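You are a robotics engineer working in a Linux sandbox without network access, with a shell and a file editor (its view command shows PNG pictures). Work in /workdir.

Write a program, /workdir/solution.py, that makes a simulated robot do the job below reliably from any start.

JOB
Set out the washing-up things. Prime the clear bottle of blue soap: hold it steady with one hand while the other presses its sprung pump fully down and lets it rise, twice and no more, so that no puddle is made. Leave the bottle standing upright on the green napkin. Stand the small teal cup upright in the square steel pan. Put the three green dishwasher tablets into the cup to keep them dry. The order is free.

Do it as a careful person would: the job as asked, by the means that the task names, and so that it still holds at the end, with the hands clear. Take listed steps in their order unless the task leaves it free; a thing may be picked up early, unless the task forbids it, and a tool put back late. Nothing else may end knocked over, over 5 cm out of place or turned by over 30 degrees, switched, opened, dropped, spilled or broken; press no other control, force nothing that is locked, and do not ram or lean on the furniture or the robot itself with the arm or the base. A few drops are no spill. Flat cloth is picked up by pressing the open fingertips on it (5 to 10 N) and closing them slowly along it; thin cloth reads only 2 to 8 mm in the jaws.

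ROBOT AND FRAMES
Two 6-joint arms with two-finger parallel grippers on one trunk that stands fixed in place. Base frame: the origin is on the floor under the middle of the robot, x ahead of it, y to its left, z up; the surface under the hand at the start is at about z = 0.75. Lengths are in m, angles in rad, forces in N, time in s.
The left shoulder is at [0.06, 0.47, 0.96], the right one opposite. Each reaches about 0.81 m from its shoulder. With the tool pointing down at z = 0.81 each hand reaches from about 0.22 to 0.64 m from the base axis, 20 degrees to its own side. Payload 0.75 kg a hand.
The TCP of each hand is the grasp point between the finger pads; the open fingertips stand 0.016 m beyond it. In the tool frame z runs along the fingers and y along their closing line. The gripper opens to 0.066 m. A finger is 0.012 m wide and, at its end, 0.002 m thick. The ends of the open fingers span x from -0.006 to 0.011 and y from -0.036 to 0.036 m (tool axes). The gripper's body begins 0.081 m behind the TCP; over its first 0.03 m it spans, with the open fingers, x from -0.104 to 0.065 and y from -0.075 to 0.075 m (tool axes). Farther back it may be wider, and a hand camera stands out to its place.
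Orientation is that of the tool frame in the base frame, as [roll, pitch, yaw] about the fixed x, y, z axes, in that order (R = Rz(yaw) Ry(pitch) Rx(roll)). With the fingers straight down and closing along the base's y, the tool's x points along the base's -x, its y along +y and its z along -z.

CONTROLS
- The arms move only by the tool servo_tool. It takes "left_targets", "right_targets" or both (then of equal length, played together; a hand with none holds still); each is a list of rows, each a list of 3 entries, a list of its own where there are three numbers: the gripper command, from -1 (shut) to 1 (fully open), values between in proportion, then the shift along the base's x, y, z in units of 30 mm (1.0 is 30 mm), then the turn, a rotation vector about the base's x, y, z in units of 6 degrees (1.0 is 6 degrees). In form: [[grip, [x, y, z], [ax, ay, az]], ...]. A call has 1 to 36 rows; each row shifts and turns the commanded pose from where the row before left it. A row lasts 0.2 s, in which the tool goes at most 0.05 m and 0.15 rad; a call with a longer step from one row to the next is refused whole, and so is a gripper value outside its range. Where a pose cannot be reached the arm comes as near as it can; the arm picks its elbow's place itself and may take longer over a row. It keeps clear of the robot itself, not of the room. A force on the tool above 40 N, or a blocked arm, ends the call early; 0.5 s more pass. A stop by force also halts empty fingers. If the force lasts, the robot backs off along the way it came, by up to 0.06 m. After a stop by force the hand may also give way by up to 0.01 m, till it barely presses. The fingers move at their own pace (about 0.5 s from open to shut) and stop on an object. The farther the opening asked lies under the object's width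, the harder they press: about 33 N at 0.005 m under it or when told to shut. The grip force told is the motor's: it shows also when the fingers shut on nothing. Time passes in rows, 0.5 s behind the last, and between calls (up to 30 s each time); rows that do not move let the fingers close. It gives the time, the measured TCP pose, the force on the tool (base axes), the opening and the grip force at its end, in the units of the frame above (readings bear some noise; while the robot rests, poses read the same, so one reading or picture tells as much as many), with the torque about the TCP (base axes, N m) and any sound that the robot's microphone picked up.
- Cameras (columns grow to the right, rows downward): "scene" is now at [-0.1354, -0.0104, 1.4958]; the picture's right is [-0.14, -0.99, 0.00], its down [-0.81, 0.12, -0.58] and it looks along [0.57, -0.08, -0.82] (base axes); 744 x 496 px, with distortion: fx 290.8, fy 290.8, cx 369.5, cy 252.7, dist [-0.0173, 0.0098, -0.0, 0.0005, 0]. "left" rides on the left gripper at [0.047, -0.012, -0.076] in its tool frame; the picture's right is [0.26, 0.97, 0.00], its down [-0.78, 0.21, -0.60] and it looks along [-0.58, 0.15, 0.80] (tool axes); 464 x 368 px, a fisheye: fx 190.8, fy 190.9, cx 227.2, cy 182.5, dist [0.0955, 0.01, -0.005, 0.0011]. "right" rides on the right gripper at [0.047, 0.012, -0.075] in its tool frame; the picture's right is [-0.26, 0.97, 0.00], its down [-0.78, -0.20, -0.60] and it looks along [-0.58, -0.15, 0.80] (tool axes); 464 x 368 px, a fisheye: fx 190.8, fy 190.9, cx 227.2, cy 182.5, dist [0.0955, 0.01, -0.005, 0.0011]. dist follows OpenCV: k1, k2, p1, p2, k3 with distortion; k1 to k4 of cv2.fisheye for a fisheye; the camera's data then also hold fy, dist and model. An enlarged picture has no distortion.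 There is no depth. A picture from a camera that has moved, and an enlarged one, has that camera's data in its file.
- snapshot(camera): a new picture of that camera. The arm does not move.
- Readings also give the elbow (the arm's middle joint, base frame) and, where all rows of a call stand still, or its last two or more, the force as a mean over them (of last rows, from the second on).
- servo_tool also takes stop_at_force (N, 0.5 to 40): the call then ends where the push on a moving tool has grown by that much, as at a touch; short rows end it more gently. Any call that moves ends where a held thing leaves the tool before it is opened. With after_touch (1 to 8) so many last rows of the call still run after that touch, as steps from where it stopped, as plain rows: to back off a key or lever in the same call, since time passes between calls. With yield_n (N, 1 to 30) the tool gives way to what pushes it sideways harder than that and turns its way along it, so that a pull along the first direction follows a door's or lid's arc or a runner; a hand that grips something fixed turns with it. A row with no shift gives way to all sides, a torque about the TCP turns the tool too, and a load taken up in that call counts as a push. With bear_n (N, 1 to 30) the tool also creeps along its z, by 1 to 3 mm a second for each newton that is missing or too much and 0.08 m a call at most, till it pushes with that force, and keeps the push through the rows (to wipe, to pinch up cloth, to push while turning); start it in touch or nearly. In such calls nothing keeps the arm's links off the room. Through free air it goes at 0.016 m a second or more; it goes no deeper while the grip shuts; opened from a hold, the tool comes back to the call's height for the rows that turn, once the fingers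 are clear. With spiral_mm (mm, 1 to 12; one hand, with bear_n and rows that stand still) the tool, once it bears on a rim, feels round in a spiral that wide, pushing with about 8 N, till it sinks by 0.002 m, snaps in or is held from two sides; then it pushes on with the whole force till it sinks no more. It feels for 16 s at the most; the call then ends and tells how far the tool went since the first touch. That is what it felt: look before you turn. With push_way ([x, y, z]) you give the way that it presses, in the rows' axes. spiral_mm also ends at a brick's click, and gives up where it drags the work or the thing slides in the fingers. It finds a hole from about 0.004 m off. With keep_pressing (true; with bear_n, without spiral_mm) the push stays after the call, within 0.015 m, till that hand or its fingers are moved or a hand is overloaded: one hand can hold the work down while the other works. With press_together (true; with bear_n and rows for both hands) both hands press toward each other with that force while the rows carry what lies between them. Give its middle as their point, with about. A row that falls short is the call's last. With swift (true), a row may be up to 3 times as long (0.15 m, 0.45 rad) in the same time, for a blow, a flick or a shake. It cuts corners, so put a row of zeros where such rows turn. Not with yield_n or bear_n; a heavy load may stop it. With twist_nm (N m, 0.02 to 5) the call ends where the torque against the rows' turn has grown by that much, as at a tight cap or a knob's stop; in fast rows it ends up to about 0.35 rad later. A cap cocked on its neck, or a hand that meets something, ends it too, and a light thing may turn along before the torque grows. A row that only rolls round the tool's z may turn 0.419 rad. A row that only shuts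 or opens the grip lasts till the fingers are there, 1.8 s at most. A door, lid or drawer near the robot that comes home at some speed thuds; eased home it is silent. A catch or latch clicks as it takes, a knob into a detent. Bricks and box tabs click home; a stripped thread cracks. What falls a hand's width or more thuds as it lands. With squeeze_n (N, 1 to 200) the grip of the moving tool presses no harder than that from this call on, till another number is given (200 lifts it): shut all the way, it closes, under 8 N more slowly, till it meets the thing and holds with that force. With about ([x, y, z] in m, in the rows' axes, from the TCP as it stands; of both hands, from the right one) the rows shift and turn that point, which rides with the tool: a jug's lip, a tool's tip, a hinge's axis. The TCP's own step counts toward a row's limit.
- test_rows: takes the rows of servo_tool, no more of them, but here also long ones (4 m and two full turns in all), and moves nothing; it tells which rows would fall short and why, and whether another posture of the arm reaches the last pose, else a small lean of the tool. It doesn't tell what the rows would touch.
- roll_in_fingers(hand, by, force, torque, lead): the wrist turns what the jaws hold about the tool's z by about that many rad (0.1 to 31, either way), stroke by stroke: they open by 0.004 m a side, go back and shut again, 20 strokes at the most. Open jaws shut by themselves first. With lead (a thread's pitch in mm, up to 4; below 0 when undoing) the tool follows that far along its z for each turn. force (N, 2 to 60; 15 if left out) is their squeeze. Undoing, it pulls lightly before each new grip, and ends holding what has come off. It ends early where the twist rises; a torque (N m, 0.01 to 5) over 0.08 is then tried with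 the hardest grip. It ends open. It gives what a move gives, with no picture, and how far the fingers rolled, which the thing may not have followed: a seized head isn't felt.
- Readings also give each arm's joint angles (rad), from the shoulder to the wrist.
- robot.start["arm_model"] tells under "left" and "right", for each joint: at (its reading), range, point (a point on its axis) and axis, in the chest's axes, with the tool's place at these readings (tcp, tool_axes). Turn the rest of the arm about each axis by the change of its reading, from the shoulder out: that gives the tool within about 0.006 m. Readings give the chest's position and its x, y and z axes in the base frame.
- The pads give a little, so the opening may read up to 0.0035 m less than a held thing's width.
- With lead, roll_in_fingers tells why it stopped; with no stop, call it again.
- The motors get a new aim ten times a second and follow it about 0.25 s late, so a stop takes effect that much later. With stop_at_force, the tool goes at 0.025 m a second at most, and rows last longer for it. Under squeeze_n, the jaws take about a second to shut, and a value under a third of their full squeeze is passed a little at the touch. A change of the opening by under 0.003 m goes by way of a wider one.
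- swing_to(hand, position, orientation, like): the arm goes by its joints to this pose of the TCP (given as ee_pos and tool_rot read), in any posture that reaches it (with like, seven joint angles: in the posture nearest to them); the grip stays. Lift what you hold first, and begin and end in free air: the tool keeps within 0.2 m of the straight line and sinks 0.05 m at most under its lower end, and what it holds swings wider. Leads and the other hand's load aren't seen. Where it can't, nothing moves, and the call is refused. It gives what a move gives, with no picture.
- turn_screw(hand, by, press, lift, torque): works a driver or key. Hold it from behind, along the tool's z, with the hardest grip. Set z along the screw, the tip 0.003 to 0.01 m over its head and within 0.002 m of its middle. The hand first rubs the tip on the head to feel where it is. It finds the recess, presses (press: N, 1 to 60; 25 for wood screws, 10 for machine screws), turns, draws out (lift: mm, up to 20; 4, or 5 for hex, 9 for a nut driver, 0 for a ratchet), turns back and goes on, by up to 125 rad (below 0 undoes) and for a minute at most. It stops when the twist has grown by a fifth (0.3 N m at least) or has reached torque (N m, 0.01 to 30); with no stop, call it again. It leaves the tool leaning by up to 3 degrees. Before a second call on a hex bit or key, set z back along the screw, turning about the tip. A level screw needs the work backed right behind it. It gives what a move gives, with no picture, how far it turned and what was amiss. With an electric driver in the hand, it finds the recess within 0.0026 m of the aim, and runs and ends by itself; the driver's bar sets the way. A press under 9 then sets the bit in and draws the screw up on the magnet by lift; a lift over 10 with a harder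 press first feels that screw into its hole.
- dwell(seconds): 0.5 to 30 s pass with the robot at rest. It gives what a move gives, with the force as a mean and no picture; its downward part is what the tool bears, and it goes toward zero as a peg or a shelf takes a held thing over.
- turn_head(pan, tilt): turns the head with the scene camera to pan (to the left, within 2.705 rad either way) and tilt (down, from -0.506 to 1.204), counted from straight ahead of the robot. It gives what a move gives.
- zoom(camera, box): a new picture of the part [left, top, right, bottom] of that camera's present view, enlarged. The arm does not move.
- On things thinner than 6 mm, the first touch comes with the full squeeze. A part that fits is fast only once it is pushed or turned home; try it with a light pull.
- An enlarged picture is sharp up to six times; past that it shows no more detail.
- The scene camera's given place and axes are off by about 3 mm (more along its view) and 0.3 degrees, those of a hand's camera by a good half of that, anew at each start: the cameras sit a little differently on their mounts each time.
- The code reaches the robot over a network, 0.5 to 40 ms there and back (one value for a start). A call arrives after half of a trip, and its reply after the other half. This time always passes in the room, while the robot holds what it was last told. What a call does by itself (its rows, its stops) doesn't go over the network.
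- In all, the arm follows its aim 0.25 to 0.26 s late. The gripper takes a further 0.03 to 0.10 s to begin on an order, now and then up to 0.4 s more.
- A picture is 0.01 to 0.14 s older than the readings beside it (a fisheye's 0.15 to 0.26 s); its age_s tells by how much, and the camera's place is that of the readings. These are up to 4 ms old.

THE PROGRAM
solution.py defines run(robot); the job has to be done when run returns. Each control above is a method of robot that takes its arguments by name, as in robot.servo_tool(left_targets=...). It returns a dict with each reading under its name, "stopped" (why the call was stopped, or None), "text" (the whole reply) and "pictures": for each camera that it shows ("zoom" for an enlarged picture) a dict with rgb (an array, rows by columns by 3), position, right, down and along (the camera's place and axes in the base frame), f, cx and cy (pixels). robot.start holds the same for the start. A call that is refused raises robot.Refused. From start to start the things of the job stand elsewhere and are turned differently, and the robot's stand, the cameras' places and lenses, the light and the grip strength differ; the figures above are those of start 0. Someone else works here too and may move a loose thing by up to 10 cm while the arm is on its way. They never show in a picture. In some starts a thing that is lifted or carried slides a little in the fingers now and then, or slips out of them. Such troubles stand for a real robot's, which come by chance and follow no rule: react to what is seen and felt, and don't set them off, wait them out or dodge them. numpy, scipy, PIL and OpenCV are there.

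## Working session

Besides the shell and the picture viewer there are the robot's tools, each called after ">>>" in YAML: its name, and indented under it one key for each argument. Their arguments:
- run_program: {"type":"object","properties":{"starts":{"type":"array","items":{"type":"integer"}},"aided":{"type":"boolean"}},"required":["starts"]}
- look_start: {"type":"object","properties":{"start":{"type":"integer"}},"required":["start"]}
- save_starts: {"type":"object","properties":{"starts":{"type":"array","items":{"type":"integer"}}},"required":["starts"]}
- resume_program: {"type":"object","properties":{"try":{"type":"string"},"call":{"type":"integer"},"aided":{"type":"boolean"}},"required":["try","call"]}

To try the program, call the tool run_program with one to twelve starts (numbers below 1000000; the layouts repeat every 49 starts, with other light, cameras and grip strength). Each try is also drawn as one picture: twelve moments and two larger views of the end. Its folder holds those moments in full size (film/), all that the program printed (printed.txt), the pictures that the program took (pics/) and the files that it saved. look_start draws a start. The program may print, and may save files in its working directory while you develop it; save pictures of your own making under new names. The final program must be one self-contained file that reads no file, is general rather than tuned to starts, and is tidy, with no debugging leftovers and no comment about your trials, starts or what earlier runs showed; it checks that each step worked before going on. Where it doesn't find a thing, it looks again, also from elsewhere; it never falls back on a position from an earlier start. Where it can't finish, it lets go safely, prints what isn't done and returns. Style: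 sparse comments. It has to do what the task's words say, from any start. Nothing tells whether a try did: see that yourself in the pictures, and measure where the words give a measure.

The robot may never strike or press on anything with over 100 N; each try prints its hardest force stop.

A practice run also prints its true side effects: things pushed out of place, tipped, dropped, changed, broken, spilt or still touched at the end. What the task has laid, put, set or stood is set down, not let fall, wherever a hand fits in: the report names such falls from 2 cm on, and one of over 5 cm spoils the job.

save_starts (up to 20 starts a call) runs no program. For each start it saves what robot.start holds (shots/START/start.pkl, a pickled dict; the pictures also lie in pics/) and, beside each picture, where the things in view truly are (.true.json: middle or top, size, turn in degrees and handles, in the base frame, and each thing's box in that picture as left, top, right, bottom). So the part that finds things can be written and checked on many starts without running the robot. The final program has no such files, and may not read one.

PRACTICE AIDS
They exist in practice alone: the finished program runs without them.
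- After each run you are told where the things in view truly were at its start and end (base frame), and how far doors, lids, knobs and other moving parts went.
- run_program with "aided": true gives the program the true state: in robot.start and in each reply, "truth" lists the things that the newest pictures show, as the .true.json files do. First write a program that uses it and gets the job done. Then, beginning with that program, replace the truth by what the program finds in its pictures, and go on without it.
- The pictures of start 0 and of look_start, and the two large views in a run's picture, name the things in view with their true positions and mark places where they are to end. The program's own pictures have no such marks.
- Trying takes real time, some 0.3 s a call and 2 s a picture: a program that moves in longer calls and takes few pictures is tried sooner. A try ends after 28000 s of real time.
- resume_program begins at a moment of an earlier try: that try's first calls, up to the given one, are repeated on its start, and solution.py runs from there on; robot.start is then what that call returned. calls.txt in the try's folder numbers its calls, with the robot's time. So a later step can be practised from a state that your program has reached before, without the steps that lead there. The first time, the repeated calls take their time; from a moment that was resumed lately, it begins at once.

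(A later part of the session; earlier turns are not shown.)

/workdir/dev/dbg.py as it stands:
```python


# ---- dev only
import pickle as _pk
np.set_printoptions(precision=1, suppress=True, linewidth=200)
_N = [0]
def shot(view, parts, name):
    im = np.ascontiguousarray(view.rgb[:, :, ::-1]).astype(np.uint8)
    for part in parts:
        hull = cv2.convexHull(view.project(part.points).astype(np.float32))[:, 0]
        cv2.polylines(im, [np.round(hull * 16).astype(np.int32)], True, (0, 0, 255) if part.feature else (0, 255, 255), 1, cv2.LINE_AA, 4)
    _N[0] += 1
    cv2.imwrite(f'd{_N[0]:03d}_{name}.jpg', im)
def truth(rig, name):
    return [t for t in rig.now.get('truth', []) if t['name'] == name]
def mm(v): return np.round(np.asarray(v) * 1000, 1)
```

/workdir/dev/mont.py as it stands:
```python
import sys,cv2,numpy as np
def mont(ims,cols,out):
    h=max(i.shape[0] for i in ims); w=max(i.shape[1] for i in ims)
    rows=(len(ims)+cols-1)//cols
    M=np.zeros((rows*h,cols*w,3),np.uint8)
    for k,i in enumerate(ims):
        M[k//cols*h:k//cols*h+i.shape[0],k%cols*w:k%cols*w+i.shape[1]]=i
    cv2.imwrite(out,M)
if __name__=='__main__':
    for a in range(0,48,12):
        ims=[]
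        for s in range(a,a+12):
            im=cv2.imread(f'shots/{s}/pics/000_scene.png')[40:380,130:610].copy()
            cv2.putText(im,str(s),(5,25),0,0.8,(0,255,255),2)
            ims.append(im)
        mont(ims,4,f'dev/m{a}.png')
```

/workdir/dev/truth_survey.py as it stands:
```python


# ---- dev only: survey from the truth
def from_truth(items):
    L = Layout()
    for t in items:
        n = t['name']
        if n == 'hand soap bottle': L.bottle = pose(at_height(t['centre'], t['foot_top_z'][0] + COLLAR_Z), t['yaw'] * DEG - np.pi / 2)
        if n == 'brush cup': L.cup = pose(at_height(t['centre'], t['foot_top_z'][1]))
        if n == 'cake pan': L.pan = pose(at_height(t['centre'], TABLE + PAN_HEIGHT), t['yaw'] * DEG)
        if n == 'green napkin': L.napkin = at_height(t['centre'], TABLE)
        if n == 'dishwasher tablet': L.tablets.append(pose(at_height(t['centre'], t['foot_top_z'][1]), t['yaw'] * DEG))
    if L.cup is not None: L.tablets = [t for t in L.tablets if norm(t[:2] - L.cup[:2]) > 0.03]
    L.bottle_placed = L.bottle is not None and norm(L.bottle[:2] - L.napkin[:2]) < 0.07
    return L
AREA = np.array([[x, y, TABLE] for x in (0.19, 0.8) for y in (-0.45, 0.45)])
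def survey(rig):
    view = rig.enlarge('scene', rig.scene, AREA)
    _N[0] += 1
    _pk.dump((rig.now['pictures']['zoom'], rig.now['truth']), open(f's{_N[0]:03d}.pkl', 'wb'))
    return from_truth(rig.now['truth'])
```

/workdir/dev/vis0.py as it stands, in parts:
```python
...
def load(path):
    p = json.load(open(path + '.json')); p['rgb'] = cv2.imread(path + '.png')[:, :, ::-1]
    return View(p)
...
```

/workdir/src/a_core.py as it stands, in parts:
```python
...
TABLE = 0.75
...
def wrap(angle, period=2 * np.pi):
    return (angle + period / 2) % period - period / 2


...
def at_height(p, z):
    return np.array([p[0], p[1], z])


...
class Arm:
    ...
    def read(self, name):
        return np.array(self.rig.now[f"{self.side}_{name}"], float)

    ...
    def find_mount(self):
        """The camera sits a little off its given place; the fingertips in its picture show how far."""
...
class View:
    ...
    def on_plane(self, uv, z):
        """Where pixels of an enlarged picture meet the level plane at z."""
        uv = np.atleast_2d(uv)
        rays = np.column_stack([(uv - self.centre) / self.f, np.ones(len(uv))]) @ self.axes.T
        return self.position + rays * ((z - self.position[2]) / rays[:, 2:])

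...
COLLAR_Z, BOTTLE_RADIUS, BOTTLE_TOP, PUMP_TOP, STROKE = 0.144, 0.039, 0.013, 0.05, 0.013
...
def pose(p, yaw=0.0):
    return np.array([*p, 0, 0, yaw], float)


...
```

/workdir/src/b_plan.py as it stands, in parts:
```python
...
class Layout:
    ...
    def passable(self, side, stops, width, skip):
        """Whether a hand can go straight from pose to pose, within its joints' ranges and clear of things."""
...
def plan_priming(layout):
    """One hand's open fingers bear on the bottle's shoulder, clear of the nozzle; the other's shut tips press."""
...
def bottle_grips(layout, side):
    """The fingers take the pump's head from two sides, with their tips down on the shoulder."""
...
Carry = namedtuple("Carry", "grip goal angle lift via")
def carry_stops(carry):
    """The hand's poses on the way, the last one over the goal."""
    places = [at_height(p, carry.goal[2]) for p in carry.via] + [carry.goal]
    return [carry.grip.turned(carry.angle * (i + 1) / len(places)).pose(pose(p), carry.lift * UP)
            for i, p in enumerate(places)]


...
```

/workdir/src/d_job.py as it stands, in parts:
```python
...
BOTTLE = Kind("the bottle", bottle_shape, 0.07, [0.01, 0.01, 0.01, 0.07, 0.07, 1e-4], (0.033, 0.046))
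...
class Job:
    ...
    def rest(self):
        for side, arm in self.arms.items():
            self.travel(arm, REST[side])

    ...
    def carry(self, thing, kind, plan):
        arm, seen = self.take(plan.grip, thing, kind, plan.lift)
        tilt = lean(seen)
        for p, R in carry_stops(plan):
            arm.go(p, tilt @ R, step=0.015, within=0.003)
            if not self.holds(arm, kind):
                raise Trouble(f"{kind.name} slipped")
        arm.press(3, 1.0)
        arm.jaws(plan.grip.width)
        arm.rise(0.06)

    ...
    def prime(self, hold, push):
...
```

View /workdir/runs/018_start0/film.png

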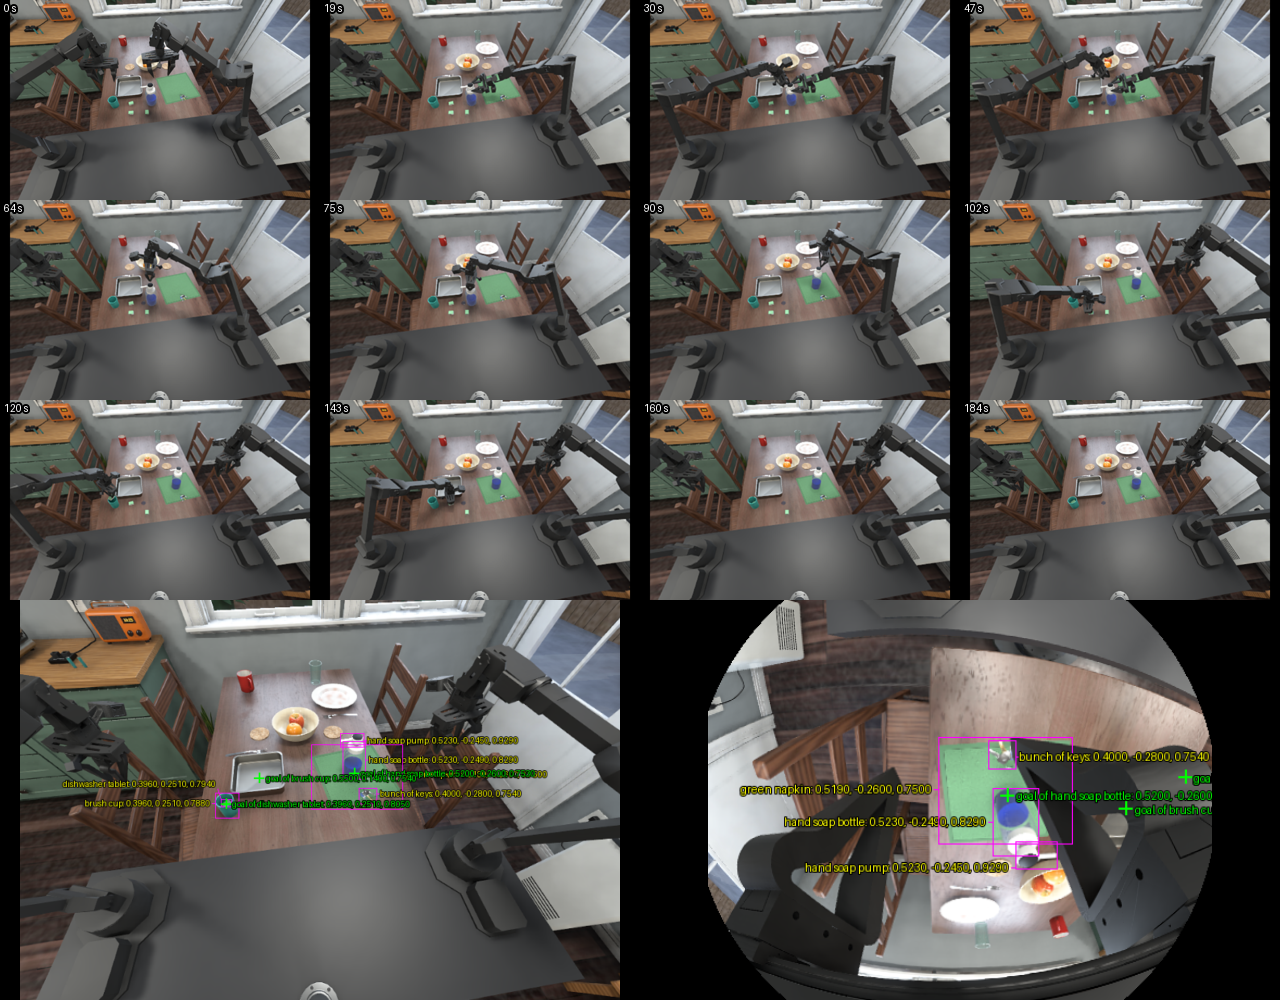

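```bash
cd /workdir; ls runs/018_start0 | tr '\n' ' '; python - <<'EOF'
import pickle,glob,cv2,numpy as np
ims=[]
for f in sorted(glob.glob('runs/018_start0/s*.pkl'))[:3]:
    p,t=pickle.load(open(f,'rb')); im=np.asarray(p['rgb'])[:,:,::-1]; print(im.shape,[k['name'] for k in t]); ims.append(im)
cv2.imwrite('dev/v.png',np.vstack(ims))
EOF
```

```text
calls.txt d002_bot.jpg d003_bot.jpg d004_bot.jpg d005_bot.jpg d006_bot.jpg d007_bot.jpg d008_bot.jpg d009_bot.jpg d010_bot.jpg d012_bot.jpg d013_bot.jpg d014_bot.jpg d015_bot.jpg d016_bot.jpg d018_tab.jpg d019_tab.jpg d020_tab.jpg d021_cup.jpg d022_cup.jpg d023_cup.jpg d024_cup.jpg d026_tab.jpg d027_tab.jpg d028_tab.jpg d029_tab.jpg d030_tab.jpg d031_tab.jpg d032_cup.jpg d033_cup.jpg d035_tab.jpg d036_tab.jpg d037_tab.jpg d038_cup.jpg d039_cup.jpg film film.png pics printed.txt s001.pkl s011.pkl s017.pkl s025.pkl s034.pkl s040.pkl solution.py (500, 744, 3) ['hand soap bottle', 'hand soap pump', 'green napkin', 'brush cup', 'cakepan', 'dishwasher tablet', 'dishwasher tablet', 'dishwasher tablet', 'bunch of keys']
(500, 744, 3) ['hand soap bottle', 'hand soap pump', 'green napkin', 'brush cup', 'cakepan', 'dishwasher tablet', 'dishwasher tablet', 'dishwasher tablet', 'bunch of keys']
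(500, 744, 3) ['hand soap bottle', 'hand soap pump', 'green napkin', 'brush cup', 'cakepan', 'dishwasher tablet', 'dishwasher tablet', 'dishwasher tablet', 'bunch of keys']
```

View /workdir/dev/v.png

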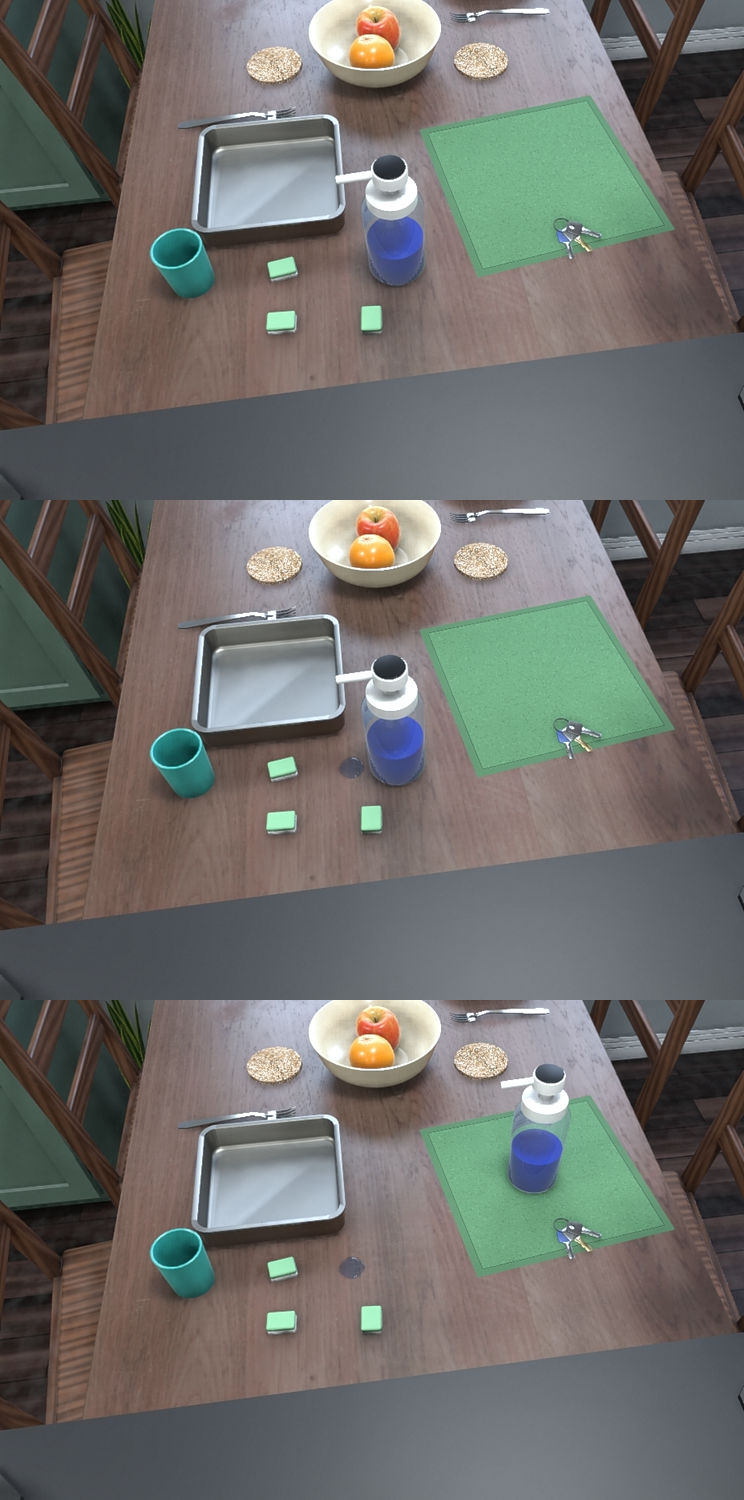

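```bash
cd /workdir; python - <<'EOF'
import pickle
exec(open('src/a_core.py').read())
p,t=pickle.load(open('runs/018_start0/s017.pkl','rb')); v=View(p)
print(v.on_plane(np.array([[351,267],[339,267],[363,267]]),0.75), v.on_plane(np.array([[371,317]]),0.766))
print([k for k in t if 'pan' in k['name']])
EOF
grep -n -E "bear_n|keep" runs/018_start0/calls.txt | cut -c1-200; sed -n 30,45p runs/018_start0/calls.txt | cut -c1-150
```

```text
[[0.39329349 0.03478602 0.75      ]
 [0.39567707 0.05116795 0.75      ]
 [0.39090991 0.0184041  0.75      ]] [[0.3002473  0.01375751 0.766     ]]
[{'name': 'cakepan', 'top': [0.55, 0.14, 0.754], 'size': [0.194, 0.194], 'yaw': 180.0}]
30 25.8 s servo_tool
31 26.6 s servo_tool
32 27.3 s servo_tool
33 27.3 s zoom
34 28.2 s servo_tool
35 28.9 s servo_tool
36 28.9 s zoom
37 30.0 s servo_tool
38 30.8 s servo_tool
39 30.8 s zoom
40 31.9 s servo_tool
41 34.4 s servo_tool
42 34.4 s zoom
43 35.9 s servo_tool
44 37.0 s servo_tool
45 38.3 s servo_tool
```

```bash
cd /workdir; cat > solution.py <<'EOF'
def run(robot):
    robot.dwell(seconds=2)
EOF
```

```text
(no output)
```

>>> resume_program:
  try: "018_start0"
  call: 45
  aided: true

```text
start 0: the program ran to its end; ended at 41 s after 1 calls; force stops 0; side effects: hand soap is still touched; picture: runs/019_start0/film.png
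truly, at the start (base frame, m): hand soap bottle middle [0.389, -0.027, 0.828], turned 178.0 degrees; hand soap pump middle [0.389, -0.023, 0.928], slid to -0.0 (shut 0.0, open 0.013); green napkin middle [0.52, -0.26, 0.75], its own corners [[0.647, -0.091, 0.75], [0.35, -0.133, 0.75], [0.392, -0.43, 0.75], [0.689, -0.388, 0.75]], 100% lying open; brush cup middle [0.4, 0.25, 0.788], turned 180.0 degrees; cakepan top [0.55, 0.14, 0.754], turned 180.0 degrees; dishwasher tablet middle [0.396, 0.129, 0.758], turned -81.0 degrees; dishwasher tablet middle [0.312, 0.131, 0.758], turned -93.0 degrees; dishwasher tablet middle [0.299, 0.016, 0.758], turned -5.0 degrees; cake pan middle [0.55, 0.14, 0.772], turned 180.0 degrees; bunch of keys middle [0.4, -0.28, 0.754], turned -150.0 degrees
truly, at the end (base frame, m): hand soap bottle middle [0.389, -0.027, 0.828], turned 178.0 degrees; hand soap pump middle [0.389, -0.023, 0.928], slid to -0.0 (shut 0.0, open 0.013); green napkin middle [0.52, -0.26, 0.75], its own corners [[0.647, -0.091, 0.75], [0.35, -0.133, 0.75], [0.392, -0.43, 0.75], [0.689, -0.388, 0.75]], 100% lying open; brush cup middle [0.4, 0.25, 0.788], turned 180.0 degrees; cakepan top [0.55, 0.14, 0.754], turned 180.0 degrees; dishwasher tablet middle [0.396, 0.129, 0.758], turned -81.0 degrees; dishwasher tablet middle [0.312, 0.131, 0.758], turned -93.0 degrees; dishwasher tablet middle [0.299, 0.016, 0.758], turned -5.0 degrees; bunch of keys middle [0.4, -0.28, 0.754], turned -150.0 degrees; cake pan middle [0.55, 0.14, 0.772], turned 180.0 degrees; orange middle [0.784, -0.029, 0.793], turned -180.0 degrees; fork middle [0.71, 0.2, 0.756], turned 180.0 degrees; fruit bowl middle [0.82, -0.04, 0.788], turned 180.0 degrees
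truly, parts that move: hand soap pump slides from 0 (shut) to 13 (open) mm: -0 at the start, -0 to 13 on the way, -0 at the end
```

```bash
cd /workdir; sed -i "s/if n == 'cake pan': L.pan = pose(at_height(t\['centre'\]/if n == 'cakepan': L.pan = pose(at_height(t['top']/" dev/truth_survey.py
sed -i 's/arm.press(3, 1.0)/arm.press(4, 3.0)/' src/d_job.py
cat > dev/e14.py <<'EOF'
def run(robot):
    job = Job(robot); job.rest()
    for arm in job.arms.values(): arm.find_mount()
    L = job.layout = survey(job.rig)
    goal = at_height(GOAL, TABLE + COLLAR_Z); angle = wrap(YAW - L.bottle[5])
    for grip in bottle_grips(L, 'right'):
        found = None
        for a in (angle, angle - np.sign(angle) * 2 * np.pi):
            c = Carry(grip, goal, a, 0.02, [(L.bottle[:3] + goal) / 2 + VIA])
            if L.passable('right', [grip.pose(L.bottle), *carry_stops(c)], grip.width, L.bottle): found = c; break
        if found: break
    job.carry(L.bottle, BOTTLE, found); job.rest()
    L = job.layout = survey(job.rig); print(L.bottle)
    job.prime(*plan_priming(L)); job.rest()
    survey(job.rig)
EOF
(cat src/a_core.py src/b_plan.py dev/dbg.py dev/truth_survey.py src/d_job.py dev/trace.py; echo "GOAL=[0.43,-0.11]; YAW=-60*DEG; VIA=0"; cat dev/e14.py) > solution.py
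```

```text
(no output)
```

>>> run_program:
  starts: [0]
  aided: true

```text
start 0: the program ran to its end; ended at 87 s after 89 calls; force stops 0; side effects: none; picture: runs/020_start0/film.png
truly, at the start (base frame, m): hand soap bottle middle [0.389, -0.027, 0.828], turned 178.0 degrees; hand soap pump middle [0.389, -0.023, 0.928], slid to -0.0 (shut 0.0, open 0.013); green napkin middle [0.52, -0.26, 0.75], its own corners [[0.647, -0.091, 0.75], [0.35, -0.133, 0.75], [0.392, -0.43, 0.75], [0.689, -0.388, 0.75]], 100% lying open; brush cup middle [0.4, 0.25, 0.788], turned 180.0 degrees; cakepan top [0.55, 0.14, 0.754], turned 180.0 degrees; dishwasher tablet middle [0.396, 0.129, 0.758], turned -81.0 degrees; dishwasher tablet middle [0.312, 0.131, 0.758], turned -93.0 degrees; dishwasher tablet middle [0.299, 0.016, 0.758], turned -5.0 degrees; cake pan middle [0.55, 0.14, 0.772], turned 180.0 degrees; bunch of keys middle [0.4, -0.28, 0.754], turned -150.0 degrees
truly, at the end (base frame, m): hand soap bottle middle [0.43, -0.117, 0.829], turned 33.0 degrees; hand soap pump middle [0.432, -0.119, 0.929], slid to -0.0 (shut 0.0, open 0.013); green napkin middle [0.519, -0.26, 0.75], its own corners [[0.643, -0.089, 0.75], [0.352, -0.133, 0.75], [0.392, -0.43, 0.75], [0.689, -0.386, 0.75]], 100% lying open; brush cup middle [0.4, 0.25, 0.788], turned 180.0 degrees; cakepan top [0.55, 0.14, 0.754], turned 180.0 degrees; dishwasher tablet middle [0.396, 0.129, 0.758], turned -81.0 degrees; dishwasher tablet middle [0.312, 0.131, 0.758], turned -93.0 degrees; dishwasher tablet middle [0.299, 0.016, 0.758], turned -5.0 degrees; bunch of keys middle [0.4, -0.28, 0.754], turned -150.0 degrees
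truly, parts that move: hand soap pump slides from 0 (shut) to 13 (open) mm: -0 at the start, -0 to 13 on the way, -0 at the end
.3 918.1] w 60.0 F [ 4.2 -2.3 15.8] dt 2.5  | bot 429 -116 750 t0; pump -0.0; cup 400 250 750 t0; tab 396 129 750 t0; tab 312 131 750 t0; tab 299 16 750 t0
  pump depth -0.5 tips [-3.9 -0.2 19.4] Fh [ 4.2 -2.3 15.8] bot 429 -116 750 t0; pump -0.0; cup 400 250 750 t0; tab 396 129 750 t0; tab 312 131 750 t0; tab 299 16 750 t0
 r swing off [-2.4 -4.5 -8. ] dt 1.8
  d011 see bot jump [ 0.4  1.  -1.4] lean/yaw [ 0.  -0.6  0. ] q 0.86
  d012 see bot jump [-0.4 -0.5  0.4] lean/yaw [-0.  -0.7  0. ] q 0.81
  d013 see bot jump [-0.1 -0.1  0.9] lean/yaw [-0.1 -0.5 -0. ] q 0.83
 r press[15] p [ 428.4 -120.   950. ] w 0.0 F [ 1.7 -1.4 20.8] dt 2.5  | bot 429 -116 750 t0; pump 13.0; cup 400 250 750 t0; tab 396 129 750 t0; tab 312 131 750 t0; tab 299 16 750 t0
  pump depth 12.1 tips [-2.  -1.9 19.4] Fh [-1.5  2.2 17.3] bot 429 -116 750 t0; pump 13.0; cup 400 250 750 t0; tab 396 129 750 t0; tab 312 131 750 t0; tab 299 16 750 t0
 r rise[0.025] p [ 425.1 -124.5  976.2] w 0.0 F [-0.4 -0.2 -9.8] dt 3.7  | bot 429 -117 750 t0; pump -0.0; cup 400 250 750 t0; tab 396 129 750 t0; tab 312 131 750 t0; tab 299 16 750 t0
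  pump depth -1.5 tips [-2.1 -2.4 19.2] Fh [-2.6  4.3 17.5] bot 429 -117 750 t0; pump -0.0; cup 400 250 750 t0; tab 396 129 750 t0; tab 312 131 750 t0; tab 299 16 750 t0
  d014 see bot jump [ 1.5 -0.3  0.9] lean/yaw [-0.8 -0.4 -0. ] q 0.80
 r press[15] p [ 428.9 -120.1  950. ] w 0.0 F [ 2.9 -1.2 20.7] dt 2.5  | bot 430 -116 750 t0; pump 13.0; cup 400 250 750 t0; tab 396 129 750 t0; tab 312 131 750 t0; tab 299 16 750 t0
  pump depth 12.0 tips [-1.5 -3.2 19.2] Fh [-3.3  3.1 17.2] bot 430 -116 750 t0; pump 13.0; cup 400 250 750 t0; tab 396 129 750 t0; tab 312 131 750 t0; tab 299 16 750 t0
 r rise[0.025] p [ 425.1 -123.8  974.7] w 0.0 F [ 0.3 -0.3 -9.9] dt 3.6  | bot 430 -117 750 t0; pump -0.0; cup 400 250 750 t0; tab 396 129 750 t0; tab 312 131 750 t0; tab 299 16 750 t0
  pump depth -1.5 tips [-1.8 -2.6 19.3] Fh [ 1.9 -1.1 17.4] bot 430 -117 750 t0; pump -0.0; cup 400 250 750 t0; tab 396 129 750 t0; tab 312 131 750 t0; tab 299 16 750 t0
 r rise[0.05] p [ 426.6 -121.3 1028.3] w 0.0 F [ 0.  -0.6 -9.6] dt 1.3  | bot 430 -117 750 t0; pump -0.0; cup 400 250 750 t0; tab 396 129 750 t0; tab 312 131 750 t0; tab 299 16 750 t0
 r swing off [ 4.9  3.4 -4.7] dt 1.5
 l rise[0.008] p [428.6 -87.2 921. ] w 60.0 F [-1.8  1.8 -6.7] dt 6.8  | bot 430 -117 750 t0; pump -0.0; cup 400 250 750 t0; tab 396 129 750 t0; tab 312 131 750 t0; tab 299 16 750 t0
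 l swing off [ 3.3 -2.7 -4.5] dt 3.0
```

```bash
cd /workdir; cut -c1-130 runs/020_start0/printed.txt | head -24; cat > dev/surv.py <<'EOF'
import pickle,glob,cv2,numpy as np,sys
sys.path.insert(0,'/workdir/dev')
from mont import mont
ims=[]
for f in sorted(glob.glob(f'/workdir/runs/{sys.argv[1]}*/s*.pkl'))[int(sys.argv[2]):int(sys.argv[3])]:
    p,t=pickle.load(open(f,'rb')); ims.append(np.ascontiguousarray(np.asarray(p['rgb'])[:,:,::-1]))
mont(ims,2 if len(ims)>1 else 1,'/workdir/dev/v.png')
EOF
python dev/surv.py 020 1 3
```

```text
 l swing off [ 2.3 -2.1 -4.2] dt 1.4
 r swing off [ 2.9  1.2 -4.8] dt 2.0
CARRY t=3
 r jaws[0.06] p [ 282.9 -399.3 1094.4] w 60.0 F [12.2  2.1  8.9] dt 1.3  | bot 389 -27 750 t0; pump -0.0; cup 400 250 750 t0; tab 
 r swing off [-0.1 -3.4 -7.6] dt 2.0
  d002 see bot jump [0.4 3.5 3.9] lean/yaw [ 0.8 -1.1 -0. ] q 0.95
  d003 see bot jump [ 1.4 -2.5 -2.5] lean/yaw [ 0.4 -1.2  0. ] q 0.93
  d004 see bot jump [-3.3  0.9 -4.3] lean/yaw [ 0.4 -0.8 -0. ] q 0.81
  d005 see bot jump [-0.3  1.   2.7] lean/yaw [ 0.5 -0.9 -0. ] q 0.80
 r jaws[0.0] p [387.2 -19.4 925.5] w 37.4 F [15.3 16.7 15. ] dt 1.1  | bot 388 -27 750 t0; pump 0.1; cup 400 250 750 t0; tab 396 1
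 r rise[0.008] p [383.5 -21.8 936.5] w 37.4 F [-15.1 -19.8  -9. ] dt 2.3  | bot 383 -29 760 t1; pump -0.0; cup 400 250 750 t0; tab
 r press[4.0, 3.0] p [ 431.  -114.7  925. ] w 37.4 F [16.3 18.4  8.6] dt 3.5  | bot 431 -116 750 t1; pump 0.0; cup 400 250 750 t0;
 r jaws[0.06] p [ 431.9 -113.9  925.6] w 60.1 F [17.5 19.5  7.2] dt 0.9  | bot 428 -117 750 t0; pump -0.0; cup 400 250 750 t0; tab
 r rise[0.06] p [ 432.3 -113.8  992.5] w 60.3 F [-9.6 -9.6 -9.1] dt 2.3  | bot 428 -117 750 t0; pump -0.0; cup 400 250 750 t0; tab
 r swing off [ 4.4  1.6 -5. ] dt 3.0
[ 0.4 -0.1  0.9  0.   0.  -1. ]
PRIME t=38
 l jaws[0.06] p [ 280.7  399.4 1095.1] w 60.0 F [ 4.2 -2.1  0.1] dt 1.2  | bot 428 -117 750 t0; pump -0.0; cup 400 250 750 t0; tab
 r jaws[0.0] p [ 283.5 -398.9 1094.4] w 0.0 F [10.5  4.2  5.8] dt 1.1  | bot 428 -117 750 t0; pump -0.0; cup 400 250 750 t0; tab 3
 l swing off [-2.4  3.6 -9.3] dt 3.0
  d007 see bot jump [8.3 3.6 6.7] lean/yaw [-0.5  0.5 -0. ] q 0.91
  d008 see bot jump [-3.5 -0.  -2. ] lean/yaw [-0.5  0.8  0. ] q 0.87
  d009 see bot jump [ 0.4 -2.6 -4.6] lean/yaw [-0.5  0.6 -0. ] q 0.86
  d010 see bot jump [-0.3  2.5  1.2] lean/yaw [-0.1 -0.1 -0. ] q 0.84
```

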